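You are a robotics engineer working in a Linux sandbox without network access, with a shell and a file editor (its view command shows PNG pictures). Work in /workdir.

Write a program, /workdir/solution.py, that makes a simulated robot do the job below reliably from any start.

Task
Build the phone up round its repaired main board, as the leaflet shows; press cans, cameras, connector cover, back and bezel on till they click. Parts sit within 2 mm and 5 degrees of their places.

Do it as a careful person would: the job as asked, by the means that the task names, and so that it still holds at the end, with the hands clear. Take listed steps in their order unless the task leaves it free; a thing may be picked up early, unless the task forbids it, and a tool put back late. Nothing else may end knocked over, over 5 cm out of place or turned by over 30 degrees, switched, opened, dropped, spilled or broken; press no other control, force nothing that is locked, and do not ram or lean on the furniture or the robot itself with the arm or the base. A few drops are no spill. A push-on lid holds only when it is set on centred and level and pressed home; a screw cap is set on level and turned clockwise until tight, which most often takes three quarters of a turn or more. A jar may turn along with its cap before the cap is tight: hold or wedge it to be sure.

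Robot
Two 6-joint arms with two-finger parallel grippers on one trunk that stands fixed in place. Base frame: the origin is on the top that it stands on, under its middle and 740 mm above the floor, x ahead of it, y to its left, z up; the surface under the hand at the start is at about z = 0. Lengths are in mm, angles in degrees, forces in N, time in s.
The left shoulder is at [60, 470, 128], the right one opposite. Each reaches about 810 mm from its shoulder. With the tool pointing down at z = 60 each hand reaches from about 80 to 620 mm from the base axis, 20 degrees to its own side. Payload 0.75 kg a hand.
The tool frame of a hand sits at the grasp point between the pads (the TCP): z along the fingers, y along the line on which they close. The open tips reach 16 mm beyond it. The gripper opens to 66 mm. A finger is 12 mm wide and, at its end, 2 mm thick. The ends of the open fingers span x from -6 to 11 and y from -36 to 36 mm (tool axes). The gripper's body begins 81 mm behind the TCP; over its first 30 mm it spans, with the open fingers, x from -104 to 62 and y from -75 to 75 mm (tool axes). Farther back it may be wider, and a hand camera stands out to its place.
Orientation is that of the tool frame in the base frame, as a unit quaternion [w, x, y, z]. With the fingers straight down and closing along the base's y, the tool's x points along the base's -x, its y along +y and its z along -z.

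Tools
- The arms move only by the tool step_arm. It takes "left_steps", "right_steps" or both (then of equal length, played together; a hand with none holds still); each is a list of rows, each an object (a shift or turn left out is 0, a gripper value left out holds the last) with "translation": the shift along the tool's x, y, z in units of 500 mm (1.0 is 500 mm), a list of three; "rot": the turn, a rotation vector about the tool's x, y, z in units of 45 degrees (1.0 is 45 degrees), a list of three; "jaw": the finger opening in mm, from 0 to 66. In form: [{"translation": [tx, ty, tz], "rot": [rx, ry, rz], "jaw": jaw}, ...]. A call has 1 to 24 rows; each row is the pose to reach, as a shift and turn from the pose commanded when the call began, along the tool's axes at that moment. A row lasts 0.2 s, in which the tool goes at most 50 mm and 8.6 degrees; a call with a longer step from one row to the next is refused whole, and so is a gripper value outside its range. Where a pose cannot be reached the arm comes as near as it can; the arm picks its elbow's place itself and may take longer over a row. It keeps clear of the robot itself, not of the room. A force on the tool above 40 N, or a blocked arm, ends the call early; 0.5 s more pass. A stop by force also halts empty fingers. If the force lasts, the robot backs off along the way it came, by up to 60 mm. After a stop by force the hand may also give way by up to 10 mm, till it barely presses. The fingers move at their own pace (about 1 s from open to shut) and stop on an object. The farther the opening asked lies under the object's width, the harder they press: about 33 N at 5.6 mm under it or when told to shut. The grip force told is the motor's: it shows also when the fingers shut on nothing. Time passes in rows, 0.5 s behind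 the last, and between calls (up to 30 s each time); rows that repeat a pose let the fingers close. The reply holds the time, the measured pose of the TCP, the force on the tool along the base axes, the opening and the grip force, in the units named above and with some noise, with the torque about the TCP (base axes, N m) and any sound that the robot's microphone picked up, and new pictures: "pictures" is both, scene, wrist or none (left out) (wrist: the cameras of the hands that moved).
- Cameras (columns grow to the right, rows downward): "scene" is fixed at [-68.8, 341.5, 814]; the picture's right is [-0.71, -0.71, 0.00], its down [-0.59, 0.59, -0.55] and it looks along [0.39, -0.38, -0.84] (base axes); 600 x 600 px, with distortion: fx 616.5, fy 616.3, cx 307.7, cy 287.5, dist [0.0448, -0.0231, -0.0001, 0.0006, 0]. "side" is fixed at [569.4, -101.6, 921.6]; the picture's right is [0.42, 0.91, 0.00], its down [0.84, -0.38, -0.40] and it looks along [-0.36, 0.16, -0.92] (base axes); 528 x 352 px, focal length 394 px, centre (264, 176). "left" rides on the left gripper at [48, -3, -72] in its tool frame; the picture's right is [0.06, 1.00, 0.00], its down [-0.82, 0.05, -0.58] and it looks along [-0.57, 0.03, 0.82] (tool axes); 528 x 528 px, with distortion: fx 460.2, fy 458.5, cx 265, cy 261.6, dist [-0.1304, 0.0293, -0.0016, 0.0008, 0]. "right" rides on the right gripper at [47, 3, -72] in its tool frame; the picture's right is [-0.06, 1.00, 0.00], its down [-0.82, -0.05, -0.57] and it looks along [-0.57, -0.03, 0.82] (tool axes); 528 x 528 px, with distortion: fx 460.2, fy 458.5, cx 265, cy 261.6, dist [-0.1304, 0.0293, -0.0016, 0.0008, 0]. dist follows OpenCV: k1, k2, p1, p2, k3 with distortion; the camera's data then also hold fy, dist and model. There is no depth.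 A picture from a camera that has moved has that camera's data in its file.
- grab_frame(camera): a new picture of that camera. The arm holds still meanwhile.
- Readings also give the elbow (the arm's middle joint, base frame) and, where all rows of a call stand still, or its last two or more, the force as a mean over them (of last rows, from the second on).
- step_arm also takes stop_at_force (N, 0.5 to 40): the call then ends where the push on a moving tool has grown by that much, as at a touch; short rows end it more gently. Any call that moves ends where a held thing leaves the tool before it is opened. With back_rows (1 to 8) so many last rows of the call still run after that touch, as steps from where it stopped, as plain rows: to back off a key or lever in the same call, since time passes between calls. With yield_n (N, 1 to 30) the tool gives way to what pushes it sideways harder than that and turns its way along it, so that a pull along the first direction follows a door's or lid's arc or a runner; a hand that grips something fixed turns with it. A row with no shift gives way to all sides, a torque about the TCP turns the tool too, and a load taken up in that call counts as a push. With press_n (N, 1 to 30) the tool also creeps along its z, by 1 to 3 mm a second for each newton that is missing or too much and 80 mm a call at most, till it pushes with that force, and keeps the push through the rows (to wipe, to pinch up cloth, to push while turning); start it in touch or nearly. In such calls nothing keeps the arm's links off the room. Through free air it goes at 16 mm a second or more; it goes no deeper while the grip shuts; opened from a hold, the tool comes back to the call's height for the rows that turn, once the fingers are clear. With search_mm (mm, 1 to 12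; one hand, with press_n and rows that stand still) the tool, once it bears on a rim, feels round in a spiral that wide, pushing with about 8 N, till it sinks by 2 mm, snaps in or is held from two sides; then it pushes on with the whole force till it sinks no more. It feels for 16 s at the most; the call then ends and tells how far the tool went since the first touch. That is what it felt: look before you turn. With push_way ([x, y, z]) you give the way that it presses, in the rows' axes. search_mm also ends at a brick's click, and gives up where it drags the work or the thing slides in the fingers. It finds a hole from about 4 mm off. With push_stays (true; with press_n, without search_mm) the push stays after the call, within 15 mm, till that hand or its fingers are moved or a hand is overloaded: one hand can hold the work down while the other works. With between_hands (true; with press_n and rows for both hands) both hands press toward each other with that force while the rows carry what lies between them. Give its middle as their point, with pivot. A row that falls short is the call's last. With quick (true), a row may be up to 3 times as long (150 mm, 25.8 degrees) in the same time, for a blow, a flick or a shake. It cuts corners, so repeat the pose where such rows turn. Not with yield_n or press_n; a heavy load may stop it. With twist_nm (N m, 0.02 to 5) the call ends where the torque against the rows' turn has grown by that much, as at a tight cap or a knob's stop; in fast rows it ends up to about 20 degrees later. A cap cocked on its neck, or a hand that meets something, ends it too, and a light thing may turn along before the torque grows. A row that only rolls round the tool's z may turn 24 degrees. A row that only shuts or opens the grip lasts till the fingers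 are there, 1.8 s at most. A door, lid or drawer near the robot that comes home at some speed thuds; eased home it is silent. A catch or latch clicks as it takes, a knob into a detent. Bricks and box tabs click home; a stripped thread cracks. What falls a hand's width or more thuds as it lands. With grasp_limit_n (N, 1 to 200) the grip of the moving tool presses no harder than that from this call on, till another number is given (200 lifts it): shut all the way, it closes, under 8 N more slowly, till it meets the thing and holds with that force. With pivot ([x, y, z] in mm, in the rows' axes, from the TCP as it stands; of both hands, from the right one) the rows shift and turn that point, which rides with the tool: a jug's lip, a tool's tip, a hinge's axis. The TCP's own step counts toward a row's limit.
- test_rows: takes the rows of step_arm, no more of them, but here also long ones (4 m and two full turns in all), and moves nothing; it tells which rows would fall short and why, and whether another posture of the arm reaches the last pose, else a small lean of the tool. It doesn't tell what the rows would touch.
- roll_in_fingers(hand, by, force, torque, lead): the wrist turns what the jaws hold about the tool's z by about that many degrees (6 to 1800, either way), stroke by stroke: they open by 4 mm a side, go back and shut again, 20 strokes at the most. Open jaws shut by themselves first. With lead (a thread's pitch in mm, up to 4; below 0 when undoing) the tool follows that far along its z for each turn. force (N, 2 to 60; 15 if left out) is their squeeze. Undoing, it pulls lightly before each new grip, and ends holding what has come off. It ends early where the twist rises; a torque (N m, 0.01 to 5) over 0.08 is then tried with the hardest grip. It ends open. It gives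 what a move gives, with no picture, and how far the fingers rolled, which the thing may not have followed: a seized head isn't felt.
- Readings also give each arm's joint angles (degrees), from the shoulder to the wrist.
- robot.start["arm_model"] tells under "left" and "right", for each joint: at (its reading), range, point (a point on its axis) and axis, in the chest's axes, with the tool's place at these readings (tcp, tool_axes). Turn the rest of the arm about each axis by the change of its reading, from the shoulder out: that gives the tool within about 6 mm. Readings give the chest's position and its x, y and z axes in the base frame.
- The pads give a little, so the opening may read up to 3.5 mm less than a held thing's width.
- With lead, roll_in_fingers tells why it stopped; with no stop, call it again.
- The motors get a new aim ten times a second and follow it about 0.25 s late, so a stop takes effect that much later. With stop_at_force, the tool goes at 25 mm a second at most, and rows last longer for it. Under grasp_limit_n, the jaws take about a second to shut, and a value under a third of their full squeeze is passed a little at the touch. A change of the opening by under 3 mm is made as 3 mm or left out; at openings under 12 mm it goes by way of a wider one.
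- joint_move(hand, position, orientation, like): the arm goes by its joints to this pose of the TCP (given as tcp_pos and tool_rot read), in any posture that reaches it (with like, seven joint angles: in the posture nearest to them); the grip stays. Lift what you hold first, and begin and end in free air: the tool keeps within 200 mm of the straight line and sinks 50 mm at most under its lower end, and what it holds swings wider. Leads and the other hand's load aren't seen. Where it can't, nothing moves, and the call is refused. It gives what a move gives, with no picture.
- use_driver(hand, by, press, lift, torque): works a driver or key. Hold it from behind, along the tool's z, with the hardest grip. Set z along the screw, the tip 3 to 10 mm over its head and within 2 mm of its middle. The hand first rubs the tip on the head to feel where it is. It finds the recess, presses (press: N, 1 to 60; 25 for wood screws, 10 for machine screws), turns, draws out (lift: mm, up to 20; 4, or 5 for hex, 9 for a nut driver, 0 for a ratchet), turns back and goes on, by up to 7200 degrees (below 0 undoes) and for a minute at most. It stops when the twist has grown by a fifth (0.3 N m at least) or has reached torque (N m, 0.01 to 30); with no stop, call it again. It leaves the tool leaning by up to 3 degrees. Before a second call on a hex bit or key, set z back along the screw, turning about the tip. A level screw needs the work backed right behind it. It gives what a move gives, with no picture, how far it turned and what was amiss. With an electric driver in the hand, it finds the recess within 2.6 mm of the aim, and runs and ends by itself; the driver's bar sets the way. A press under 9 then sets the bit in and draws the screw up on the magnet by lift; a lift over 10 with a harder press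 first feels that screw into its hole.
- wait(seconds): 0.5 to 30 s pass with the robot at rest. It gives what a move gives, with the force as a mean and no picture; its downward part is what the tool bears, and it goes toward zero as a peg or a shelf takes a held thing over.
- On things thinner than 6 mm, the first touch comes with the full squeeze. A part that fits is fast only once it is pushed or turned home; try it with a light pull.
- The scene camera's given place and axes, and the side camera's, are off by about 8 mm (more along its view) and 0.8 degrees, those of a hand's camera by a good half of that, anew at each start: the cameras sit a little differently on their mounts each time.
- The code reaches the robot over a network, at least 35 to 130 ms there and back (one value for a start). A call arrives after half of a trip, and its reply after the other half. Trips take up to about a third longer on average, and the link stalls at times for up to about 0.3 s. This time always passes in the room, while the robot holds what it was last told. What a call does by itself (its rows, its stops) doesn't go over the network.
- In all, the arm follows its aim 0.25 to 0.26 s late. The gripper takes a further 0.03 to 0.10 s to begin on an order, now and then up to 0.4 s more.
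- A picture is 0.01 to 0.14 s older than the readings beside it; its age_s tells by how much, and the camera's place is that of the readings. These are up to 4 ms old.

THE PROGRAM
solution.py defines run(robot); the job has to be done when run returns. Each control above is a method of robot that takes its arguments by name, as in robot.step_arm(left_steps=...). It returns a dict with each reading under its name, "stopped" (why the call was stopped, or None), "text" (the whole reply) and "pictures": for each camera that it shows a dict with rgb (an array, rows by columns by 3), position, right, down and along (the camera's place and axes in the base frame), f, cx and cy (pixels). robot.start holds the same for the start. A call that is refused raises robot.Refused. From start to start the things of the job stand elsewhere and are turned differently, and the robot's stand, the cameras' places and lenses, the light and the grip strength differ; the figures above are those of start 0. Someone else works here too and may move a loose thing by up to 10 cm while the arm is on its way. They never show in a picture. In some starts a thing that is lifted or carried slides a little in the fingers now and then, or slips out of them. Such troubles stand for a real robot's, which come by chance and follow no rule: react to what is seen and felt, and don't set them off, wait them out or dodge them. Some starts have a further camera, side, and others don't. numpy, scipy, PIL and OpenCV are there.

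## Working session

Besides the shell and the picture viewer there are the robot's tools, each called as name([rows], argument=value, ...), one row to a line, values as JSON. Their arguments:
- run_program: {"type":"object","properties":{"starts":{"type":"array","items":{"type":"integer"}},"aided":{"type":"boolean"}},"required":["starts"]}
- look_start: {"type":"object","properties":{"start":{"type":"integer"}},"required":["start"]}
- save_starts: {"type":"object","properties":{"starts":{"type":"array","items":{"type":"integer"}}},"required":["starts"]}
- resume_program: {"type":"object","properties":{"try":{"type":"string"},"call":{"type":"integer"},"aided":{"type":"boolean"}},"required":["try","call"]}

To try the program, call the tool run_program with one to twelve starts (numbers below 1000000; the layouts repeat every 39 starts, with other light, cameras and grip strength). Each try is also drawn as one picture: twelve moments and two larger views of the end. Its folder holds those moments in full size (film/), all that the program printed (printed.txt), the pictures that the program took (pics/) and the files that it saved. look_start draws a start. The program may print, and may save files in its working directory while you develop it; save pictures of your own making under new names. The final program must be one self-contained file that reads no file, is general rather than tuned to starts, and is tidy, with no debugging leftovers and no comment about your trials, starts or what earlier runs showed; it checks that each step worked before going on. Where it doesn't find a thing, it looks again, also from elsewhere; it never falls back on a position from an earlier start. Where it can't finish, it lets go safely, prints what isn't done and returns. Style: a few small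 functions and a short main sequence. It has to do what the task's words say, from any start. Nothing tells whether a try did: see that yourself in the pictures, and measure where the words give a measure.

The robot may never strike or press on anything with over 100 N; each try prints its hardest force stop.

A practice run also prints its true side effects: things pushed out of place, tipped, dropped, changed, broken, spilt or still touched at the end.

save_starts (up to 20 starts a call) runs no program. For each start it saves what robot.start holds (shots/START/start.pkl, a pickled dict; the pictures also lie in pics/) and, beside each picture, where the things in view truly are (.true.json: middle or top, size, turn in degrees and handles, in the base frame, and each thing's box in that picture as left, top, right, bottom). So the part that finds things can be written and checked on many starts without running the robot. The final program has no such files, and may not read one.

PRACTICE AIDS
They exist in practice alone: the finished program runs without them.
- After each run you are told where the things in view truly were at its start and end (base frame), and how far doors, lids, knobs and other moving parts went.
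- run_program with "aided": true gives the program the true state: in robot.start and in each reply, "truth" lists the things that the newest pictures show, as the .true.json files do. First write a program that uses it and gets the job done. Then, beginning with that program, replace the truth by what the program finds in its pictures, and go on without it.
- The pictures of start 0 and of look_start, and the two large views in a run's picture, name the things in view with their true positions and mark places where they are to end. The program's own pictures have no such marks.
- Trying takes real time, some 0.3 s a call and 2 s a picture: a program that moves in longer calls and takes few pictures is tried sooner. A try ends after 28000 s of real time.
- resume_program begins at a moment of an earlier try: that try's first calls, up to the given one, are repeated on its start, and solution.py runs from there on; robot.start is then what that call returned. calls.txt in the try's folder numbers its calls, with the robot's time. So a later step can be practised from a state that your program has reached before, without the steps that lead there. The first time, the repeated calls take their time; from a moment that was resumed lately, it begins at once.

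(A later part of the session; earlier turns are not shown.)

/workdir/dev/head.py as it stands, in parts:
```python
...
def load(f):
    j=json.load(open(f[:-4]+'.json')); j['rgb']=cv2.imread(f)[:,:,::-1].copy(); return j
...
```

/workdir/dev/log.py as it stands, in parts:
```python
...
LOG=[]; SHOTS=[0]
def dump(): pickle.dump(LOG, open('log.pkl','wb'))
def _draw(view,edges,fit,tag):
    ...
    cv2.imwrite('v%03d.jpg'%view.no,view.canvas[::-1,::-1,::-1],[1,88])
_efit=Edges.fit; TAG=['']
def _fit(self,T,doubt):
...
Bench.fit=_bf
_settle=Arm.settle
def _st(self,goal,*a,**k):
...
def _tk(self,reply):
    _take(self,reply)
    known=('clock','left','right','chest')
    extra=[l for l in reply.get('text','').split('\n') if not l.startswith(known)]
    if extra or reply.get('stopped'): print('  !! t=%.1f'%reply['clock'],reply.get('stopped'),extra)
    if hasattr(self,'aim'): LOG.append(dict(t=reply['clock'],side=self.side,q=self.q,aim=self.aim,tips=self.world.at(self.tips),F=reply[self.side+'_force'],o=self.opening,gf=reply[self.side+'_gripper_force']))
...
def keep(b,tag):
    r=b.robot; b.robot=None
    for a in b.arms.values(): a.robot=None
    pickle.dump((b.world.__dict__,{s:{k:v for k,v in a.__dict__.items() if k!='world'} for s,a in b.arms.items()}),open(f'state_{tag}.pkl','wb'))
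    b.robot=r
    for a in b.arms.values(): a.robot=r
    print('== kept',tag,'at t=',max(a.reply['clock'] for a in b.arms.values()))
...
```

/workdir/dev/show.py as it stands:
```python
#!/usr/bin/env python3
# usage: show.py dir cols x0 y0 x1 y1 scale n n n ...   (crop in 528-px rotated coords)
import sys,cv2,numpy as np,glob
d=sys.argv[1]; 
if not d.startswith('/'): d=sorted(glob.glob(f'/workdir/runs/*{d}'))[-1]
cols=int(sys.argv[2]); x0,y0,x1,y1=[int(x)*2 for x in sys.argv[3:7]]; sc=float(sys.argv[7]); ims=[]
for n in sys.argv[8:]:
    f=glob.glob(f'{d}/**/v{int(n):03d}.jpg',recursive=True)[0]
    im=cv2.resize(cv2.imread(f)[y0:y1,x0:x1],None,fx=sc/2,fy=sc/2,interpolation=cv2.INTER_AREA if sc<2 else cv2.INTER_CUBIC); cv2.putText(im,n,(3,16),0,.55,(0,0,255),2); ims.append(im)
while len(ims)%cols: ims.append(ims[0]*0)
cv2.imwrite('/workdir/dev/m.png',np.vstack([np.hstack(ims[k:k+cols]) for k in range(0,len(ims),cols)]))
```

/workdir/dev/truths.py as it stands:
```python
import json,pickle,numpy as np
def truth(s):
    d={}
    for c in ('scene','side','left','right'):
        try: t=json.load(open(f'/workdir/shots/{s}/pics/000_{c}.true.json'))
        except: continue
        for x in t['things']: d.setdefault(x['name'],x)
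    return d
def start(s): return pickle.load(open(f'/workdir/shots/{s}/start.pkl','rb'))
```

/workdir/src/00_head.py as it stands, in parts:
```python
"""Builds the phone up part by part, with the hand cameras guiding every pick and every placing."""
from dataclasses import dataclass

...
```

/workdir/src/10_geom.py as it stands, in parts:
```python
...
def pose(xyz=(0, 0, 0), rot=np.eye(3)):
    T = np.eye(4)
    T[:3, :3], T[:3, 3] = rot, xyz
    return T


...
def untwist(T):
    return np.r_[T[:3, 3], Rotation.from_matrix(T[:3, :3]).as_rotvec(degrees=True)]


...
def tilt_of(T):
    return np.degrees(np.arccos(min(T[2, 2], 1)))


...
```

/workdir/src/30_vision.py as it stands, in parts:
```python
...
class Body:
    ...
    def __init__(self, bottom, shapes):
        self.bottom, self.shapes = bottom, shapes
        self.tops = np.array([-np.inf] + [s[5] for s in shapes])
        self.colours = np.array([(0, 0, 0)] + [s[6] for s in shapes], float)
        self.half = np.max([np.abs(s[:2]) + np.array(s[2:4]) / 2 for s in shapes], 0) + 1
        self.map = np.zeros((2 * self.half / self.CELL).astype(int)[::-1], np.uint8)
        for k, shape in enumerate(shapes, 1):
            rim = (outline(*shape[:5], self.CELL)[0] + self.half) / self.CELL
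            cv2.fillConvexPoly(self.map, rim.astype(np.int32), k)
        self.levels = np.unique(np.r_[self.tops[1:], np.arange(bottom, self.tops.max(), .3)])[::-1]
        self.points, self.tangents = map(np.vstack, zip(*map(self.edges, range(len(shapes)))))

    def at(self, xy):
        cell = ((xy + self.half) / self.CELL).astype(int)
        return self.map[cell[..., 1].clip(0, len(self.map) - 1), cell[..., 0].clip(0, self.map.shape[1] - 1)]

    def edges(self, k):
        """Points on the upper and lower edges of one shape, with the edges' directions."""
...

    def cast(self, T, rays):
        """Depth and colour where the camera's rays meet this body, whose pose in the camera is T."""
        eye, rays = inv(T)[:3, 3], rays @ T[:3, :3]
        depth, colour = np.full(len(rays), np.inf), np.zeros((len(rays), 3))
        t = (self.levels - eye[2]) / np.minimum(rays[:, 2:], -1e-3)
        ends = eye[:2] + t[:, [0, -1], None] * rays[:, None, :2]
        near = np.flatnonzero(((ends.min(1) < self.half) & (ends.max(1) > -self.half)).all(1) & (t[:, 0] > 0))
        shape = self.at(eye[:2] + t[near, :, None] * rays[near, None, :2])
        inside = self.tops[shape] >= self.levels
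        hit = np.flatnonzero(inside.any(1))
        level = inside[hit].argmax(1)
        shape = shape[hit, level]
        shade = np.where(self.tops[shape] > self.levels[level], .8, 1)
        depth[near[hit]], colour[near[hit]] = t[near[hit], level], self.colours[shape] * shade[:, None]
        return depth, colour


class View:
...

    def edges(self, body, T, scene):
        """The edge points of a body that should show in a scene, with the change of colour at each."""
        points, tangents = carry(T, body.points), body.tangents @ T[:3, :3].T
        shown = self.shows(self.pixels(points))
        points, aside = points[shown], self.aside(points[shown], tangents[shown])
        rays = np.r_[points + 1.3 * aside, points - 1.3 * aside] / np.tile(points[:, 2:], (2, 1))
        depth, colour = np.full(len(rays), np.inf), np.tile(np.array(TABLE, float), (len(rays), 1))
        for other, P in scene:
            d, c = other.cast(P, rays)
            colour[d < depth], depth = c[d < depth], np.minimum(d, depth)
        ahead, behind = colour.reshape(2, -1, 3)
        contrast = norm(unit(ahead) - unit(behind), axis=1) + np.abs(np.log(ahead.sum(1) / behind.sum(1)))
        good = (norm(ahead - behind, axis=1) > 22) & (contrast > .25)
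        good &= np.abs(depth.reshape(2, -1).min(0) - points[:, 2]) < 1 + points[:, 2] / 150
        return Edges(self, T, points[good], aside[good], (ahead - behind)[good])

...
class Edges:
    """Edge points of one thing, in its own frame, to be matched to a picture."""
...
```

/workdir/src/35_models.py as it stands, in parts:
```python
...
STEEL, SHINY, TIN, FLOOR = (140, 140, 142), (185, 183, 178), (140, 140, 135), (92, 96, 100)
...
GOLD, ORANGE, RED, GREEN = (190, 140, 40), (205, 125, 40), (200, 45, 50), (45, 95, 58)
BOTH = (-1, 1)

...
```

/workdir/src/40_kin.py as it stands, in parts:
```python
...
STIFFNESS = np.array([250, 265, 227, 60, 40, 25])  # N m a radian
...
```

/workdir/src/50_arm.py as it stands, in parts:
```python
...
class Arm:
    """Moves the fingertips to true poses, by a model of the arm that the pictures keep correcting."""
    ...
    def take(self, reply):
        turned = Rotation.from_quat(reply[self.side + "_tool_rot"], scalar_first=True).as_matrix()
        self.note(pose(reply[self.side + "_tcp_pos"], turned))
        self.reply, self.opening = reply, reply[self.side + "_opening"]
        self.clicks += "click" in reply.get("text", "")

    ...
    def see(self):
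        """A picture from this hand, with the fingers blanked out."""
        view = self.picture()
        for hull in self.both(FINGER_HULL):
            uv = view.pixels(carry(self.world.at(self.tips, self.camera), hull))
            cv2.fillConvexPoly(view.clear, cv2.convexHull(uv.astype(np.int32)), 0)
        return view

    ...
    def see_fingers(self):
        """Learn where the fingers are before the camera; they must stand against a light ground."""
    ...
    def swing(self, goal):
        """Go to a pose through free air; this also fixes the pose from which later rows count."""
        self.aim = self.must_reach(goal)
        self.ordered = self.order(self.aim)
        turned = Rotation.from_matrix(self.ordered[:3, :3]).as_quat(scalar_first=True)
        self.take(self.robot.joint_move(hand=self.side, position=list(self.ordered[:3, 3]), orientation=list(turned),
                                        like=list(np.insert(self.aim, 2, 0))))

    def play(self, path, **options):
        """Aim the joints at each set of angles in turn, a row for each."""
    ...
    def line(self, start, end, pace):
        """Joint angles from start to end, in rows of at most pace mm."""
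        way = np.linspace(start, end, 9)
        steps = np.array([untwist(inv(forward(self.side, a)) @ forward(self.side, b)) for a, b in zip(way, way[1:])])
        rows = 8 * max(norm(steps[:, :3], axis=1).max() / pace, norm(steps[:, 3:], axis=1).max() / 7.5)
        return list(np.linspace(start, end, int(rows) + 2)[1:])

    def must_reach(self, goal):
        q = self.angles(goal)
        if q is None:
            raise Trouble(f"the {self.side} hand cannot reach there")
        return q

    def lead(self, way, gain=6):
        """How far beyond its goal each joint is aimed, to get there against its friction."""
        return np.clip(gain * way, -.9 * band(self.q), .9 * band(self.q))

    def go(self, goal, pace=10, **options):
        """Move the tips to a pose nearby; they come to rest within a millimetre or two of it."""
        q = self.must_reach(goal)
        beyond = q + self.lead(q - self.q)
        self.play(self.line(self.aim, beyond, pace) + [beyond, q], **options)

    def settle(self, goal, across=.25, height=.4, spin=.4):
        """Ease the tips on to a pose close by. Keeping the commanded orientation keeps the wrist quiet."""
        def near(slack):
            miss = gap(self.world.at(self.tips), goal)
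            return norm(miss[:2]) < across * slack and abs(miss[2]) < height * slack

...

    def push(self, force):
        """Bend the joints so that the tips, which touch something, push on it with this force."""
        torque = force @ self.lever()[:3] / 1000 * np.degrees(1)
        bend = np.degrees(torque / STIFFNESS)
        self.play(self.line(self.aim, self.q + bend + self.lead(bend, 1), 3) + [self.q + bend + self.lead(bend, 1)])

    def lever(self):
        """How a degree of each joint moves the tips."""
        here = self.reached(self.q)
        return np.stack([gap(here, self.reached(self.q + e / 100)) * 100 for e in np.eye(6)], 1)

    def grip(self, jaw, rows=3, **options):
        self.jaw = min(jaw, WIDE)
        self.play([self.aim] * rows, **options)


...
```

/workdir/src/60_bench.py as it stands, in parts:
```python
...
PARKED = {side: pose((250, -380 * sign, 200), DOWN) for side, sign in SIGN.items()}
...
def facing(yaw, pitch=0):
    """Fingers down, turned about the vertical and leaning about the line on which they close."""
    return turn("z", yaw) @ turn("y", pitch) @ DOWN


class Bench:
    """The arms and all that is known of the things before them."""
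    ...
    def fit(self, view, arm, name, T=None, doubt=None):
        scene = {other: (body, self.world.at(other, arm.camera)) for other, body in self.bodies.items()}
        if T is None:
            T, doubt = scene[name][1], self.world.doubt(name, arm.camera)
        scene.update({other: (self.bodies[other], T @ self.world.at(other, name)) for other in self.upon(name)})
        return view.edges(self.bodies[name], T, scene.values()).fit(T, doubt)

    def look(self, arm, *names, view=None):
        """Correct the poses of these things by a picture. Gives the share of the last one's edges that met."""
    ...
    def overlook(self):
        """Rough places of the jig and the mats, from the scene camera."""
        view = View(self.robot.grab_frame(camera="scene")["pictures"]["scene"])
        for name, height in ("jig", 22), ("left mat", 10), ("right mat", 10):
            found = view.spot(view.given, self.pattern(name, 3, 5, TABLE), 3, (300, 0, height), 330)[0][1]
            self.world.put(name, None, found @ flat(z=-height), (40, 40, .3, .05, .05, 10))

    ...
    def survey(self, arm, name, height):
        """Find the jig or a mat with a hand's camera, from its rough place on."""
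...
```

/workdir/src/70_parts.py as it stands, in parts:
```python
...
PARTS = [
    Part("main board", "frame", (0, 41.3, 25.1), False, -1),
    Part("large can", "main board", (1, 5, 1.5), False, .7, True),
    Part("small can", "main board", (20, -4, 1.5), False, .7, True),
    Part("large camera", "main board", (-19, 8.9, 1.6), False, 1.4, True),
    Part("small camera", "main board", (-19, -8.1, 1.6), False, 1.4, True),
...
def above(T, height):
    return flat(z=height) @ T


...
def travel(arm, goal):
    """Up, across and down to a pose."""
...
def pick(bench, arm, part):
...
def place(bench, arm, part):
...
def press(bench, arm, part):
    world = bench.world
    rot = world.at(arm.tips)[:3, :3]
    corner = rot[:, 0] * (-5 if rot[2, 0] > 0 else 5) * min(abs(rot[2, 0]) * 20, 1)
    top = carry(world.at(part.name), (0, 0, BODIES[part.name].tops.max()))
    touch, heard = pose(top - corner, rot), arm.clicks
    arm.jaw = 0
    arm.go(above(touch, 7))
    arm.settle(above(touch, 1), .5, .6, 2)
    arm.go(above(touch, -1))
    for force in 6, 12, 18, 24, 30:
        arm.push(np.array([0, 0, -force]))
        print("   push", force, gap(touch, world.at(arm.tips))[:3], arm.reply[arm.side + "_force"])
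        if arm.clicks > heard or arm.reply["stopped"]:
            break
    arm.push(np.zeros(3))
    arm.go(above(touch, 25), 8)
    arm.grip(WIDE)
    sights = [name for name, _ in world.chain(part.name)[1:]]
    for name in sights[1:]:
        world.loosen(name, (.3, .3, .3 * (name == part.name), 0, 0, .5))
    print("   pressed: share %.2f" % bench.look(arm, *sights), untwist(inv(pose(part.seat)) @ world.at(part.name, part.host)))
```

View /workdir/dev/m.png

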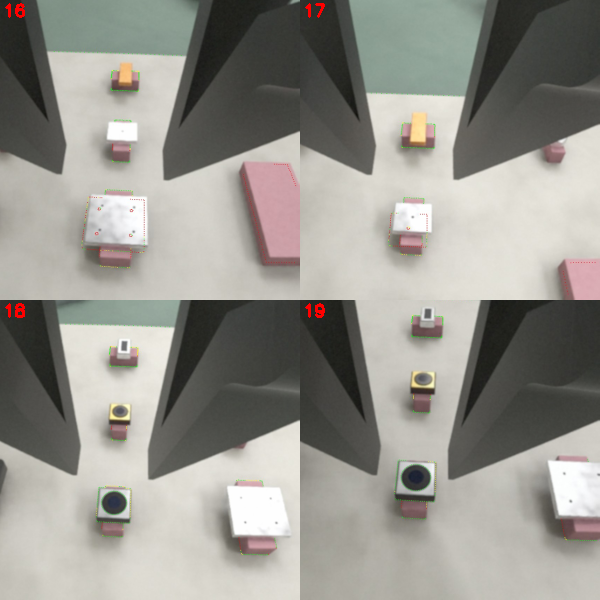

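```bash
cd /workdir; grep -v "None \['stops so far[^']*'\]" runs/021_start3/full.txt | sed -n '/kept earpiece/,/kept charging/p' | cut -c1-170; ls runs/021_start3 | grep -v '^v' | head -30; ls runs/021_start3/pics | wc -l; tail -5 runs/021_start3/calls.txt
```

```text
== kept earpiece at t= 345.1
  v061 left mat         n 220 share 0.82 [-0.23 -0.07 -0.08 -0.03  0.05 -0.03] sd [0.59 0.57 0.54 0.11] 0.0s
  v061 earpiece         n  71 share 0.84 [-0.    0.09 -0.   -0.02 -0.    0.13] sd [1.66 1.66 0.17 2.92] 0.0s
  v062 left mat         n 182 share 0.85 [ 0.12  0.03  0.13  0.03 -0.04  0.01] sd [0.2  0.2  0.23 0.09] 0.0s
  v062 earpiece         n  71 share 0.79 [ 0.03  0.05  0.02 -0.02 -0.01 -0.02] sd [0.13 0.14 0.14 1.2 ] 0.0s
  settle True 4s [-0.16  0.64 -8.11  0.15  0.17 -0.22] -> [ 0.13 -0.51 -0.18  0.03  0.08 -0.24]
  v063 left mat         n 170 share 0.85 [-0.11  0.07 -0.02  0.    0.   -0.  ] sd [0.16 0.17 0.18 0.09] 0.0s
  v063 earpiece         n  60 share 0.82 [ 0.01  0.02  0.01 -0.02 -0.   -0.07] sd [0.09 0.13 0.13 0.91] 0.0s
  settle True 3s [ 0.14 -0.66 -0.19  0.04  0.09 -0.31] -> [-0.23 -0.02 -0.21  0.28  0.15 -0.28]
  v064 left mat         n 157 share 0.82 [ 0.2   0.13  0.05  0.01 -0.03 -0.  ] sd [0.15 0.15 0.16 0.08] 0.0s
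  v064 earpiece         n  56 share 0.87 [-0.17 -0.72 -0.02 -0.03 -0.01  0.07] sd [0.61 0.61 0.13 1.69] 0.0s
  v065 left mat         n 215 share 0.77 [-0.16  0.01 -0.01 -0.01  0.05 -0.01] sd [0.18 0.18 0.18 0.08] 0.0s
  v065 earpiece         n  58 share 0.94 [-0.01 -0.01 -0.01 -0.08 -0.05  0.12] sd [0.14 0.18 0.17 1.12] 0.0s
earpiece held 12.5 8.6 [0.02 1.5  3.68] tilt 20
  !! t=370.4 stopped (left hand): the held thing left the tool; the commanded pose is now the measured one ['stops so far: 3, the hardest at 40 N', 'stopped (left hand): 
  v066 jig              n 213 share 0.94 [ 0.17  0.23 -0.01  0.02 -0.04  0.01] sd [0.49 0.41 0.73 0.09] 0.0s
  v066 frame            n 205 share 0.71 [ 0.15  0.66  0.02  0.   -0.   -0.17] sd [0.25 0.27 0.15 0.25] 0.0s
  v066 earpiece         n  22 share 0.00 [ 0. -0.  0.  0. -0.  0.] sd [0.09 0.16 0.15 0.86] 0.0s
  v067 jig              n 177 share 0.91 [ 0.04 -0.06 -0.06 -0.    0.01 -0.02] sd [0.21 0.19 0.21 0.08] 0.0s
  v067 frame            n 186 share 0.74 [ 0.01 -0.03  0.01 -0.    0.   -0.02] sd [0.16 0.12 0.12 0.14] 0.0s
  v067 earpiece         n  22 share 0.00 [-0.  0. -0.  0.  0. -0.] sd [0.09 0.16 0.15 0.86] 0.0s
  settle True 14s [  3.9    0.23 -18.3    0.36   0.28   1.  ] -> [-0.05  0.03 -0.34  1.08  0.42  1.5 ]
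  v068 jig              n 129 share 0.95 [ 0.04 -0.04  0.    0.   -0.   -0.02] sd [0.2  0.17 0.21 0.07] 0.0s
  v068 frame            n  93 share 0.50 [ 0.   -0.03  0.01  0.    0.    0.  ] sd [0.14 0.1  0.11 0.12] 0.0s
  v068 earpiece         n  22 share 0.09 [-0.    0.   -0.    0.    0.   -0.01] sd [0.09 0.16 0.15 0.86] 0.0s
  settle True 21s [ 0.09 -0.22 -0.52  1.06  0.42  1.59] -> [-0.31  0.26 -0.51  1.01  0.52  1.24]
  v069 jig              n 128 share 0.95 [ 0.   -0.05  0.04  0.    0.01  0.01] sd [0.21 0.17 0.21 0.07] 0.0s
  v069 frame            n  94 share 0.47 [ 0.   -0.02  0.01  0.    0.   -0.  ] sd [0.13 0.1  0.11 0.11] 0.0s
  v069 earpiece         n  22 share 0.04 [ 0. -0. -0.  0. -0.  0.] sd [0.09 0.16 0.15 0.86] 0.0s
  settle True 20s [-0.38  0.25 -0.35  1.01  0.52  1.25] -> [ 0.01 -0.28 -0.05  0.88  0.27  1.33]
  v070 jig              n 210 share 0.95 [-0.16 -0.16 -0.05 -0.04  0.03  0.02] sd [0.24 0.2  0.26 0.07] 0.0s
  v070 frame            n 201 share 0.71 [-0.11  0.02  0.    0.   -0.    0.18] sd [0.23 0.23 0.14 0.23] 0.0s
  v070 earpiece         n  78 share 0.20 [-0.68  0.01  0.01 -0.   -0.25 -0.  ] sd [0.7  0.71 0.51 2.  ] 0.0s
share 0.20 sits [-0.  0.  0.  0. -0. -0.]
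== kept charging board at t= 438.4
calls.txt
film
film.png
full.txt
log.pkl
pics
printed.txt
solution.py
state_charging board.pkl
state_coin motor.pkl
state_connector cover.pkl
state_earpiece.pkl
state_large camera.pkl
state_large can.pkl
state_loudspeaker.pkl
state_main board.pkl
state_small camera.pkl
state_small can.pkl
190
417 540.4 s step_arm
418 542.2 s step_arm
419 544.2 s step_arm
420 546.4 s step_arm
421 547.2 s step_arm
```

```bash
cd /workdir; python3 dev/show.py 021_start3 3 100 100 950 950 0.5 62 64 65 66 70 71; awk '$2>355 && $2<380' runs/021_start3/calls.txt; python3 - <<'E'
import pickle
L=pickle.load(open('/workdir/runs/021_start3/log.pkl','rb'))
for e in L:
    if 355<e['t']<376: print(e['t'],e['tips'][:3,3].round(1),e['o'],e['gf'],e['F'])
E
ls runs/021_start3/pics | tail -8; ls runs/021_start3/film
```

```text
265 355.9 s step_arm
266 356.9 s step_arm
267 357.6 s step_arm
268 358.6 s step_arm
269 359.6 s step_arm
270 360.6 s step_arm
271 362.9 s step_arm
272 363.7 s step_arm
273 365.7 s step_arm
274 366.4 s step_arm
275 367.9 s step_arm
276 370.4 s joint_move
277 371.7 s step_arm
278 372.5 s step_arm
279 374.4 s step_arm
280 375.1 s step_arm
281 376.9 s step_arm
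282 378.5 s step_arm
355.9 [232.9  88.9  17.5] 21.2 0.0 [2.3, -8.3, -0.2]
356.9 [232.9  90.3  16.9] 21.2 0.0 [2.1, -8.2, -2.2]
357.6 [233.   90.5  16.9] 21.2 0.0 [1.6, -3.4, -1.0]
358.6 [233.1  90.2  17.1] 21.2 0.1 [1.7, -4.2, 1.4]
359.6 [233.2  89.7  17. ] 21.2 0.1 [1.6, -5.7, 2.2]
360.6 [233.1  89.8  16.9] 21.2 0.0 [1.0, -3.1, 0.6]
362.9 [232.7  89.9  16.7] 12.5 8.2 [-1.1, 3.5, -0.3]
363.7 [232.6  89.9  16.7] 12.5 8.7 [-2.3, 2.4, -0.7]
365.7 [231.7  91.2  44.2] 12.5 8.6 [0.4, -1.8, -3.3]
366.4 [231.8  91.2  44.3] 12.5 8.6 [0.8, -3.1, -3.1]
367.9 [230.5  92.5  63.8] 12.5 9.0 [1.4, -3.1, -2.2]
370.4 [379.8 -48.1  82.5] 0.0 14.4 [10.9, -21.9, 3.0]
371.7 [380.  -48.6  66.1] 0.0 14.3 [-7.2, 13.0, -5.8]
372.5 [380.  -48.7  66.6] 0.0 14.1 [-5.5, 13.1, -6.0]
374.4 [380.  -48.8  49.6] 0.0 14.1 [-6.4, 16.6, -3.7]
375.1 [380.  -48.8  49.9] 0.0 14.4 [-6.7, 15.4, -3.9]
446_left.json
446_left.png
452_left.json
452_left.png
464_left.json
464_left.png
468_left.json
468_left.png
00_0s.png
01_19s.png
02_55s.png
03_80s.png
04_103s.png
05_130s.png
06_181s.png
07_225s.png
08_281s.png
09_349s.png
10_478s.png
11_547s.png
```

View /workdir/dev/m.png

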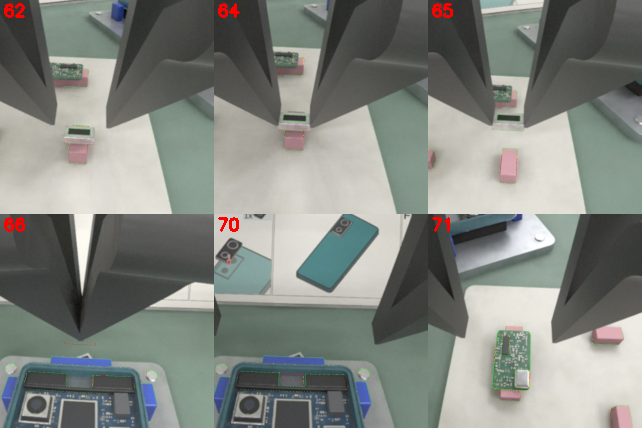

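```bash
cd /workdir; df -h . | tail -1; cat dev/head.py dev/show.py mk.sh; ls runs/021_start3/pics | head -30 | tr '\n' ' '; cat runs/021_start3/pics/468_left.json; python3 - <<'E'
import json,glob
for f in ['shots/0/pics/000_scene.true.json','shots/0/000_scene.true.json']:
    try:
        d=json.load(open(f)); 
        for t in (d if isinstance(d,list) else d.get('things',d)): print(t)
    except Exception as e: print(e)
E
```

```text
/dev/vda        252G  2.5G   79G   4% /
import cv2, json, pickle, glob, time, sys
import numpy as np
np.set_printoptions(precision=2,suppress=True,linewidth=200)
sys.path.insert(0,'/workdir/dev')
from truths import truth,start
for _f in sorted(glob.glob('/workdir/src/[0-8]*.py')): exec(compile(open(_f).read(),_f,'exec'))
def load(f):
    j=json.load(open(f[:-4]+'.json')); j['rgb']=cv2.imread(f)[:,:,::-1].copy(); return j
def save(ims,cols=None,f='/workdir/dev/m.png'):
    cols=cols or len(ims); H=max(i.shape[0] for i in ims);W=max(i.shape[1] for i in ims); rows=(len(ims)+cols-1)//cols
    M=np.zeros((rows*H,cols*W,3),np.uint8)
    for k,i in enumerate(ims): M[k//cols*H:k//cols*H+i.shape[0],k%cols*W:k%cols*W+i.shape[1]]=i
    cv2.imwrite(f,M[:,:,::-1])
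#!/usr/bin/env python3
# usage: show.py dir cols x0 y0 x1 y1 scale n n n ...   (crop in 528-px rotated coords)
import sys,cv2,numpy as np,glob
d=sys.argv[1]; 
if not d.startswith('/'): d=sorted(glob.glob(f'/workdir/runs/*{d}'))[-1]
cols=int(sys.argv[2]); x0,y0,x1,y1=[int(x)*2 for x in sys.argv[3:7]]; sc=float(sys.argv[7]); ims=[]
for n in sys.argv[8:]:
    f=glob.glob(f'{d}/**/v{int(n):03d}.jpg',recursive=True)[0]
    im=cv2.resize(cv2.imread(f)[y0:y1,x0:x1],None,fx=sc/2,fy=sc/2,interpolation=cv2.INTER_AREA if sc<2 else cv2.INTER_CUBIC); cv2.putText(im,n,(3,16),0,.55,(0,0,255),2); ims.append(im)
while len(ims)%cols: ims.append(ims[0]*0)
cv2.imwrite('/workdir/dev/m.png',np.vstack([np.hstack(ims[k:k+cols]) for k in range(0,len(ims),cols)]))
#!/bin/bash
cd /workdir; cat src/[0-8]*.py dev/log.py dev/$1.py > solution.py; python3 -m py_compile solution.py && echo built
000_left.json 000_left.png 000_right.json 000_right.png 000_scene.json 000_scene.png 000_side.json 000_side.png 003_scene.json 003_scene.png 005_left.json 005_left.png 007_left.json 007_left.png 009_left.json 009_left.png 012_left.json 012_left.png 013_left.json 013_left.png 017_left.json 017_left.png 019_left.json 019_left.png 025_left.json 025_left.png 036_left.json 036_left.png 038_left.json 038_left.png {"position": [245.7, 16.5, 140.5], "right": [0.998, 0.0624, 0.004], "down": [0.0495, -0.8275, 0.5593], "along": [0.0383, -0.558, -0.829], "f": 460.2, "cx": 265.0, "cy": 261.6, "fy": 458.5, "dist": [-0.1304, 0.0293, -0.0016, 0.0008, 0], "model": "radial", "age_s": 0.08}{'name': 'repaired main board', 'centre': [275.0, 220.0, 16.0], 'size': [57.0, 38.0, 5.0], 'yaw': -103.0, 'tilt': 0, 'foot_top_z': [13.0, 18.0], 'box': [168, 391, 218, 434]}
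{'name': 'phone earpiece', 'centre': [374.0, 113.0, 15.0], 'size': [13.0, 7.0, 4.0], 'yaw': -103.0, 'tilt': 0, 'foot_top_z': [13.0, 17.0], 'box': [202, 314, 212, 322]}
{'name': 'coin motor', 'centre': [258.0, 142.0, 15.0], 'size': [10.0, 10.0, 4.0], 'yaw': -103.0, 'tilt': 0, 'foot_top_z': [13.0, 17.0], 'box': [241, 378, 249, 386]}
{'name': 'loudspeaker box', 'centre': [447.0, 187.0, 16.0], 'size': [22.0, 19.0, 5.0], 'yaw': -103.0, 'tilt': 0, 'foot_top_z': [13.0, 18.0], 'box': [128, 310, 146, 327]}
{'name': 'small charging board', 'centre': [432.0, 119.0, 15.0], 'size': [32.0, 19.0, 4.0], 'yaw': -103.0, 'tilt': 0, 'foot_top_z': [13.0, 17.0], 'box': [168, 289, 192, 307]}
{'name': 'flat phone battery', 'centre': [218.0, -147.0, 15.0], 'size': [54.0, 52.0, 4.0], 'yaw': -110.0, 'tilt': 0, 'foot_top_z': [13.0, 17.0], 'box': [378, 258, 424, 297]}
{'name': 'charging coil plate', 'centre': [293.0, -174.0, 13.0], 'size': [54.0, 52.0, 1.0], 'yaw': -110.0, 'tilt': 0, 'foot_top_z': [13.0, 14.0], 'box': [353, 224, 398, 258]}
{'name': 'sim card carrier', 'centre': [377.0, -191.0, 15.0], 'size': [25.0, 15.0, 3.0], 'yaw': -110.0, 'tilt': 0, 'foot_top_z': [13.0, 16.0], 'box': [337, 201, 354, 212]}
{'name': 'large shield can', 'centre': [341.0, 216.0, 14.0], 'size': [20.0, 22.0, 2.0], 'yaw': -103.0, 'tilt': 0, 'foot_top_z': [13.0, 15.0], 'box': [156, 368, 176, 388]}
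{'name': 'small shield can', 'centre': [331.0, 172.0, 14.0], 'size': [12.0, 14.0, 2.0], 'yaw': -103.0, 'tilt': 0, 'foot_top_z': [13.0, 15.0], 'box': [189, 357, 201, 368]}
{'name': 'connector cover', 'centre': [321.0, 125.0, 14.0], 'size': [20.0, 7.0, 2.0], 'yaw': -103.0, 'tilt': 0, 'foot_top_z': [13.0, 15.0], 'box': [218, 341, 232, 352]}
{'name': 'large camera', 'centre': [395.0, 204.0, 15.0], 'size': [12.0, 12.0, 5.0], 'yaw': -103.0, 'tilt': 0, 'foot_top_z': [13.0, 18.0], 'box': [143, 343, 155, 353]}
{'name': 'small camera', 'centre': [385.0, 160.0, 15.0], 'size': [10.0, 10.0, 4.0], 'yaw': -103.0, 'tilt': 0, 'foot_top_z': [13.0, 17.0], 'box': [173, 329, 183, 338]}
{'name': 'teal phone back', 'centre': [233.0, -253.0, 14.0], 'size': [60.0, 144.0, 2.0], 'yaw': -110.0, 'tilt': 0, 'foot_top_z': [13.0, 15.0], 'box': [398, 198, 475, 273]}
{'name': 'camera bezel', 'centre': [358.0, -261.0, 14.0], 'size': [17.0, 33.0, 2.0], 'yaw': -110.0, 'tilt': 0, 'foot_top_z': [13.0, 15.0], 'box': [372, 183, 389, 199]}
{'name': 'open phone frame', 'centre': [358.0, 0.0, 27.0], 'size': [64.0, 148.0, 10.0], 'yaw': -90.0, 'tilt': 0, 'foot_top_z': [22.0, 32.0], 'box': [224, 237, 317, 317]}
[Errno 2] No such file or directory: 'shots/0/000_scene.true.json'
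```

View /workdir/start0/pics/000_scene.png

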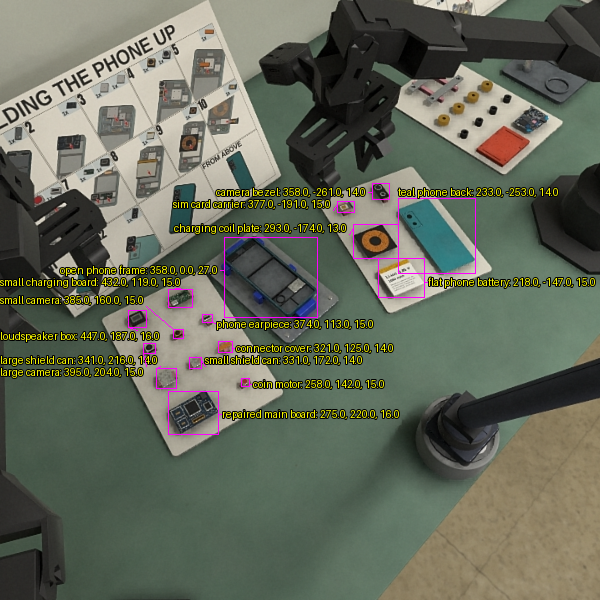

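```bash
cd /workdir; python3 - <<'E'
import re
def sub(f,a,b,n=1):
    s=open(f).read(); assert a in s,(f,a); open(f,'w').write(s.replace(a,b) if n==0 else s.replace(a,b,n))
V='src/30_vision.py'
sub(V,'''        self.colours = np.array([(0, 0, 0)] + [s[6] for s in shapes], float)
''','''        self.colours = np.array([(0, 0, 0)] + [s[6] for s in shapes], float)
        self.metal = np.array([False] + [s[6] in METALS for s in shapes])
''')
sub(V,'def cast(self, T, rays):','def cast(self, T, rays, gleam):')
sub(V,'''        shade = np.where(self.tops[shape] > self.levels[level], .8, 1)
        depth[near[hit]], colour[near[hit]] = t[near[hit], level], self.colours[shape] * shade[:, None]
        return depth, colour''','''        shade = np.where(self.tops[shape] > self.levels[level], .8, np.where(self.metal[shape], gleam, 1))
        depth[near[hit]], colour[near[hit]] = t[near[hit], level], self.colours[shape] * shade[:, None]
        return depth, colour.clip(0, 250)''')
sub(V,'def edges(self, body, T, scene):','def edges(self, body, T, scene, gleam):')
sub(V,'other.cast(P, rays)','other.cast(P, rays, gleam)')
sub('src/35_models.py','BOTH = (-1, 1)','METALS = STEEL, SHINY, TIN, GOLD\nGLEAMS = 1, 1.35, 1.8  # how much brighter metal may look, where it mirrors the light\nBOTH = (-1, 1)')
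sub('src/60_bench.py','''        return view.edges(self.bodies[name], T, scene.values()).fit(T, doubt)''',
'''        fits = [view.edges(self.bodies[name], T, scene.values(), gleam).fit(T, doubt) for gleam in GLEAMS]
        return max(fits, key=lambda fit: np.nan_to_num(fit.share))''')
A='src/50_arm.py'
sub(A,'''self.clicks += "click" in reply.get("text", "")''','''self.clicks += len(re.findall("snap|click", "".join(re.findall("heard.*", reply.get("text", "")))))''')
sub('src/00_head.py','from dataclasses','import re\nfrom dataclasses')
sub(A,'''    def push(self, force):
        """Bend the joints so that the tips, which touch something, push on it with this force."""
        torque = force @ self.lever()[:3] / 1000 * np.degrees(1)
        bend = np.degrees(torque / STIFFNESS)
        self.play(self.line(self.aim, self.q + bend + self.lead(bend, 1), 3) + [self.q + bend + self.lead(bend, 1)])
''','''    def push(self, goal, force):
        """Bend the joints so that the tips, which touch something at this pose, push on it with this force."""
        bend = np.degrees(force @ np.degrees(self.lever()[:3]) / 1000 / STIFFNESS)
        aim = self.must_reach(goal) + bend + self.lead(bend, 1)
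        self.play(self.line(self.aim, aim, 3) + [aim])
''')
P='src/70_parts.py'
sub(P,'''    arm.settle(above(touch, 1), .5, .6, 2)
    arm.go(above(touch, -1))
    for force in 6, 12, 18, 24, 30:
        arm.push(np.array([0, 0, -force]))''','''    arm.settle(above(touch, 1.5), .4, .5, 2)
    for force in 3, 6, 10, 14, 18, 22, 26, 30:
        arm.push(touch, np.array([0, 0, -force]))''')
sub(P,'arm.push(np.zeros(3))','arm.push(touch, np.zeros(3))')
L='dev/log.py'
s=open(L).read()
a=s.index('_efit=Edges.fit'); b=s.index('_settle=Arm.settle')
s=s[:a]+'''_efit=Edges.fit; TAG=['fingers']; LOOKS=[]; PICS=[0]
def _report(f,t):
    _draw(f.edges.view,f.edges,f,TAG[0])
    print('  v%03d %-16s n%4d share %.2f'%(f.edges.view.no,TAG[0],len(f.edges.points),f.share),f.move,'sd',np.sqrt(np.diag(f.doubt))[[0,1,2,5]],'%.1fs'%t,'g%d'%f.k)
KK=[0]
def _fit(self,T,doubt):
    f=_efit(self,T,doubt); f.edges=self; f.doubt=doubt; f.k=KK[0]; KK[0]+=1
    if TAG[0]=='fingers': _report(f,0)
    return f
Edges.fit=_fit
_bfit=Bench.fit
def _bf(self,view,arm,name,*a):
    TAG[0]=name; KK[0]=0; t=time.process_time(); f=_bfit(self,view,arm,name,*a); _report(f,time.process_time()-t); TAG[0]='fingers'
    LOOKS.append(dict(no=view.no,pic=view.pic,name=name,scene={o:self.world.at(o,arm.camera) for o in self.bodies},doubt=f.doubt,pose=f.pose,share=f.share,clear=cv2.imencode('.png',view.clear)[1],camera=self.world.at(arm.camera),tips=self.world.at(arm.tips,arm.camera),opening=arm.opening))
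    return f
Bench.fit=_bf
_pic=Arm.picture
def _pc(self):
    v=_pic(self); PICS[0]+=1; v.pic=PICS[0]; return v
Arm.picture=_pc
def snap(b,arm,tag=''):
    v=arm.see(); _draw(v,Edges(v,np.eye(4),np.zeros((0,3)),np.zeros((0,3)),None),None,tag); print('  v%03d snap'%v.no,tag)
    LOOKS.append(dict(no=v.no,pic=v.pic,name=tag,scene={o:b.world.at(o,arm.camera) for o in b.bodies},camera=b.world.at(arm.camera)))
'''+s[b:]
s=s.replace("known=('clock','left','right','chest')","known=('clock','left','right','chest','stops so far','stopped')")
s=s.replace("def dump(): pickle.dump(LOG, open('log.pkl','wb'))","def dump(): pickle.dump(LOG, open('log.pkl','wb')); pickle.dump(LOOKS, open('looks.pkl','wb'))")
s=s.replace("print('  !! t=%.1f'%reply['clock'],reply.get('stopped'),extra)","print('  !! t=%.1f'%reply['clock'],(reply.get('stopped') or '')[:90],extra)")
open(L,'w').write(s)
E
cat > dev/e15.py <<'E'
@quiet
def run(robot):
    b=Bench(robot); world=b.world; A=b.arms['right']
    for a in b.arms.values(): a.swing(PARKED[a.side])
    b.overlook()
    b.survey(A,'right mat',10)
    A.see_fingers(); A.grip(30); A.see_fingers(); A.jaw=66
    b.survey(A,'jig',22)
    b.look(A,'jig','frame')
    A.jaw=40
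    for x,z,p in (70,50,-20),(55,35,-20),(45,27,-20),(45,20,-30),(45,20,-40):
        g=world.at('frame')@pose((x,-42,z),facing(180,p))
        if z==50: travel(A,g)
        else: A.go(g)
        b.look(A,'jig','frame'); snap(b,A,'slot')
    for part in PARTS[10:12]+PARTS[13:]:
        keep(b,part.name)
        try:
            pick(b,A,part); print(part.name,'held',A.opening,A.reply['right_gripper_force'],untwist(world.at(A.tips,part.name))[:3],'tilt %.0f'%(180-tilt_of(world.at(A.tips))))
            place(b,A,part)
            keep(b,part.name+' placed')
            if part.clicks: press(b,A,part)
        except Trouble as e: print('TROUBLE',e)
E
./mk.sh e15
```

```text
built
```

run_program(starts=[1,7])

```text
start 1: the program ran to its end; ended at 345 s after 271 calls; force stops 0; side effects: none; picture: runs/022_start1/film.png
truly, at the start (base frame, mm): repaired main board middle [245.0, 223.0, 16.0], turned -103.0 degrees; phone earpiece middle [344.0, 116.0, 15.0], turned -103.0 degrees; coin motor middle [227.0, 145.0, 15.0], turned -103.0 degrees; loudspeaker box middle [416.0, 190.0, 16.0], turned -103.0 degrees; small charging board middle [401.0, 121.0, 15.0], turned -103.0 degrees; flat phone battery middle [242.0, -165.0, 15.0], turned -102.0 degrees; charging coil plate middle [320.0, -182.0, 13.0], turned -102.0 degrees; sim card carrier middle [406.0, -188.0, 15.0], turned -102.0 degrees; large shield can middle [310.0, 218.0, 14.0], turned -103.0 degrees; small shield can middle [300.0, 174.0, 14.0], turned -103.0 degrees; connector cover middle [290.0, 128.0, 14.0], turned -103.0 degrees; large camera middle [364.0, 206.0, 15.0], turned -103.0 degrees; small camera middle [354.0, 163.0, 15.0], turned -103.0 degrees; teal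 phone back middle [271.0, -269.0, 14.0], turned -102.0 degrees; camera bezel middle [396.0, -259.0, 14.0], turned -102.0 degrees; open phone frame middle [308.0, 0.0, 27.0], turned -90.0 degrees
truly, at the end (base frame, mm): repaired main board middle [245.0, 223.0, 16.0], turned -103.0 degrees; phone earpiece middle [344.0, 116.0, 15.0], turned -103.0 degrees; coin motor middle [227.0, 145.0, 15.0], turned -103.0 degrees; loudspeaker box middle [416.0, 190.0, 16.0], turned -103.0 degrees; small charging board middle [401.0, 121.0, 15.0], turned -103.0 degrees; flat phone battery middle [302.0, 0.0, 27.0], turned -90.0 degrees; charging coil plate middle [302.0, 0.0, 30.0], turned -90.0 degrees; sim card carrier middle [406.0, -188.0, 15.0], turned -102.0 degrees; large shield can middle [310.0, 218.0, 14.0], turned -103.0 degrees; small shield can middle [300.0, 174.0, 14.0], turned -103.0 degrees; connector cover middle [290.0, 128.0, 14.0], turned -103.0 degrees; large camera middle [364.0, 206.0, 15.0], turned -103.0 degrees; small camera middle [354.0, 163.0, 15.0], turned -103.0 degrees; teal phone back middle [308.0, 0.0, 32.0], turned -90.0 degrees; camera bezel middle [350.0, 19.0, 34.0], turned -88.0 degrees; open phone frame middle [308.0, 0.0, 27.0], turned -90.0 degrees
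battery held 51.5 9.4 [-0.19  0.06  2.16] tilt 0
battery drop 3.5 miss [-0.05 -0.12 -0.3  -0.41  0.24 -0.05]   v025 jig              n 108 share 0.88 [ 0.02 -0.09 -0.08 -0.01 -0.04  0.02] sd [0.18 0.17 0.18 0.08] 0.0s g0
share 0.87 sits [-0.33  0.25 -0.1  -0.01  0.31 -0.04]
coil plate held 51.1 9.4 [-0.04  0.01 -0.68] tilt 0
coil plate drop 2.5 miss [-0.12  0.12 -0.09 -0.35  0.05  0.05]   v035 jig              n 107 share 0.88 [-0.   -0.07 -0.04 -0.01 -0.01  0.  ] sd [0.18 0.16 0.18 0.07] 0.0s g0
share 0.93 sits [ 0.15  0.06 -0.13  0.12  0.07  0.22]
back held 59.8 9.3 [-0.01 -0.23 -0.56] tilt 0
back drop 1.7 miss [ 0.07 -0.18 -0.37 -0.27  0.35 -0.06]   v045 jig              n 294 share 0.92 [-0.09  0.01 -0.06  0.    0.02 -0.  ] sd [0.17 0.16 0.17 0.06] 0.1s g0
share 0.79 sits [-0.18  0.1   0.93  0.29  0.08  0.13]
   push 3 [-0.63 -1.84  0.78] [-8.2, -17.1, -1.1]
   push 6 [ 0.04 -1.28  0.11] [-0.1, -1.1, 6.8]
   push 10 [ 0.02 -1.27  0.03] [-5.2, -9.6, 11.8]
   push 14 [ 0.03 -1.47 -0.07] [8.5, 13.4, 20.2]
   push 18 [ 0.03 -1.57 -0.08] [-0.1, -2.0, 19.6]
  !! t=225.2  ['heard: snap']
   push 22 [-0.08 -1.7  -0.81] [6.6, 12.4, 28.3]
   pressed: share 0.81 [-0.07 -0.21  0.54  0.32  0.    0.07]
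bezel held 16.4 9.8 [ 0.   -0.25  0.66] tilt 4
bezel drop 1.2 miss [ 0.02  0.13  0.2  -0.39  0.13  0.11]   !! t=300.5 stopped in row 2 (right hand): the held thing left the tool; the commanded pose is now the []
share 0.89 sits [-0.15  0.98  0.5   0.29 -0.21  2.58]
   push 3 [-0.23 -0.51  7.03] [-12.1, -20.1, -4.4]
   push 6 [-0.57 -0.36  8.41] [-3.9, -7.1, 2.8]
   push 10 [-1.69 -2.65  0.83] [2.7, 5.8, 5.6]
   push 14 [-1.84 -2.55  0.06] [-12.6, -21.5, 5.0]
   push 18 [-1.93 -2.71 -0.22] [7.1, 12.8, 16.9]
   push 22 [-1.96 -2.71 -0.3 ] [-3.2, -4.8, 16.0]
  !! t=335.1  ['heard: snap']
   push 26 [-2.27 -3.04 -1.34] [5.7, 10.4, 22.7]
   pressed: share 0.86 [ 0.01  0.45  0.25  0.2  -0.2   2.68]

start 7: the program ran to its end; ended at 289 s after 214 calls; force stops 0; side effects: none; picture: runs/022_start7/film.png
truly, at the start (base frame, mm): repaired main board middle [219.0, 160.0, 16.0], turned -95.0 degrees; phone earpiece middle [331.0, 68.0, 15.0], turned -95.0 degrees; loudspeaker box middle [393.0, 151.0, 16.0], turned -95.0 degrees; small charging board middle [388.0, 81.0, 15.0], turned -95.0 degrees; flat phone battery middle [216.0, -193.0, 15.0], turned -102.0 degrees; charging coil plate middle [295.0, -209.0, 13.0], turned -102.0 degrees; sim card carrier middle [380.0, -215.0, 15.0], turned -102.0 degrees; large shield can middle [284.0, 165.0, 14.0], turned -95.0 degrees; small shield can middle [281.0, 120.0, 14.0], turned -95.0 degrees; connector cover middle [277.0, 72.0, 14.0], turned -95.0 degrees; large camera middle [339.0, 160.0, 15.0], turned -95.0 degrees; small camera middle [335.0, 115.0, 15.0], turned -95.0 degrees; teal phone back middle [246.0, -296.0, 14.0], turned -102.0 degrees; camera bezel middle [370.0, -287.0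, 14.0], turned -102.0 degrees; open phone frame middle [358.0, -50.0, 27.0], turned -90.0 degrees; small parts board middle [300.0, 118.0, 7.0], turned -95.0 degrees
truly, at the end (base frame, mm): repaired main board middle [219.0, 160.0, 16.0], turned -95.0 degrees; phone earpiece middle [331.0, 68.0, 15.0], turned -95.0 degrees; coin motor middle [212.0, 80.0, 15.0], turned -95.0 degrees; loudspeaker box middle [393.0, 151.0, 16.0], turned -95.0 degrees; small charging board middle [388.0, 81.0, 15.0], turned -95.0 degrees; flat phone battery middle [351.0, -50.0, 27.0], turned -90.0 degrees; charging coil plate middle [351.0, -50.0, 30.0], turned -90.0 degrees; sim card carrier middle [380.0, -215.0, 15.0], turned -102.0 degrees; large shield can middle [284.0, 165.0, 14.0], turned -95.0 degrees; small shield can middle [281.0, 120.0, 14.0], turned -95.0 degrees; connector cover middle [277.0, 72.0, 14.0], turned -95.0 degrees; large camera middle [339.0, 160.0, 15.0], turned -95.0 degrees; small camera middle [335.0, 115.0, 15.0], turned -95.0 degrees; teal phone back middle [358.0, -50.0, 32.0], turned -90.0 degrees; camera bezel middle [400.0, -32.0, 34.0], turned -90.0 degrees; open phone frame middle [358.0, -50.0, 27.0], turned -90.0 degrees
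battery held 51.5 8.2 [-0.1   0.    2.13] tilt 0
battery drop 3.5 miss [ 0.15  0.08 -0.37 -0.45  0.03  0.07]   v025 jig              n 108 share 0.70 [ 0.15 -0.14 -0.17 -0.03 -0.07  0.02] sd [0.18 0.17 0.18 0.08] 0.0s g2
share 0.90 sits [-0.38 -0.25 -0.47 -0.27  0.51  0.02]
coil plate held 51.2 8.4 [ 0.08 -0.06 -0.9 ] tilt 1
coil plate drop 3.0 miss [ 0.05 -0.08 -0.14 -0.58  0.16 -0.05]   v035 jig              n  83 share 0.80 [-0.1   0.1   0.03  0.02  0.01 -0.  ] sd [0.17 0.17 0.18 0.07] 0.0s g1
share 0.92 sits [-0.07  0.1   0.07  0.2  -0.16  0.05]
back held 59.8 8.3 [-0.07 -0.03 -0.64] tilt 0
back drop 1.7 miss [-0.06 -0.07 -0.37 -0.37  0.38  0.3 ]   v045 jig              n 298 share 0.90 [ 0.05 -0.08 -0.14 -0.04 -0.01  0.01] sd [0.17 0.17 0.17 0.06] 0.1s g0
share 0.78 sits [-0.05  0.26  0.89  0.35  0.29 -0.11]
   push 3 [-0.37 -0.16  1.33] [4.0, 6.0, 3.8]
   push 6 [-0.66 -0.8   0.22] [7.2, 10.7, 11.9]
   push 10 [-0.65 -0.86  0.13] [3.4, 4.7, 15.1]
   push 14 [-0.66 -0.9   0.12] [-3.9, -6.9, 14.5]
  !! t=202.3  ['heard: snap']
   push 18 [-0.26 -0.79 -0.78] [6.8, 9.2, 21.2]
   pressed: share 0.83 [ 0.02 -0.06  0.54  0.28  0.27 -0.45]
bezel held 16.3 8.6 [-0.1  -0.12  0.43] tilt 0
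bezel drop 1.2 miss [-0.   -0.03 -0.14 -0.14  0.28 -0.23]   v056 jig              n 203 share 0.88 [ 0.09 -0.02 -0.07 -0.01 -0.02 -0.01] sd [0.18 0.18 0.18 0.07] 0.1s g2
share 0.90 sits [-0.17  0.46  0.27  0.65 -0.   -0.04]
   push 3 [-0.15 -0.07  1.45] [4.4, 7.2, 3.3]
   push 6 [-0.61 -0.99  0.27] [4.8, 6.5, 9.1]
   push 10 [-0.61 -0.99 -0.23] [7.1, 8.9, 15.7]
  !! t=281.2  ['heard: snap']
   push 14 [-0.41 -0.78 -1.12] [-3.0, -4.4, 14.0]
   pressed: share 0.82 [-0.07  0.23  0.12  0.6   0.06 -0.12]
```

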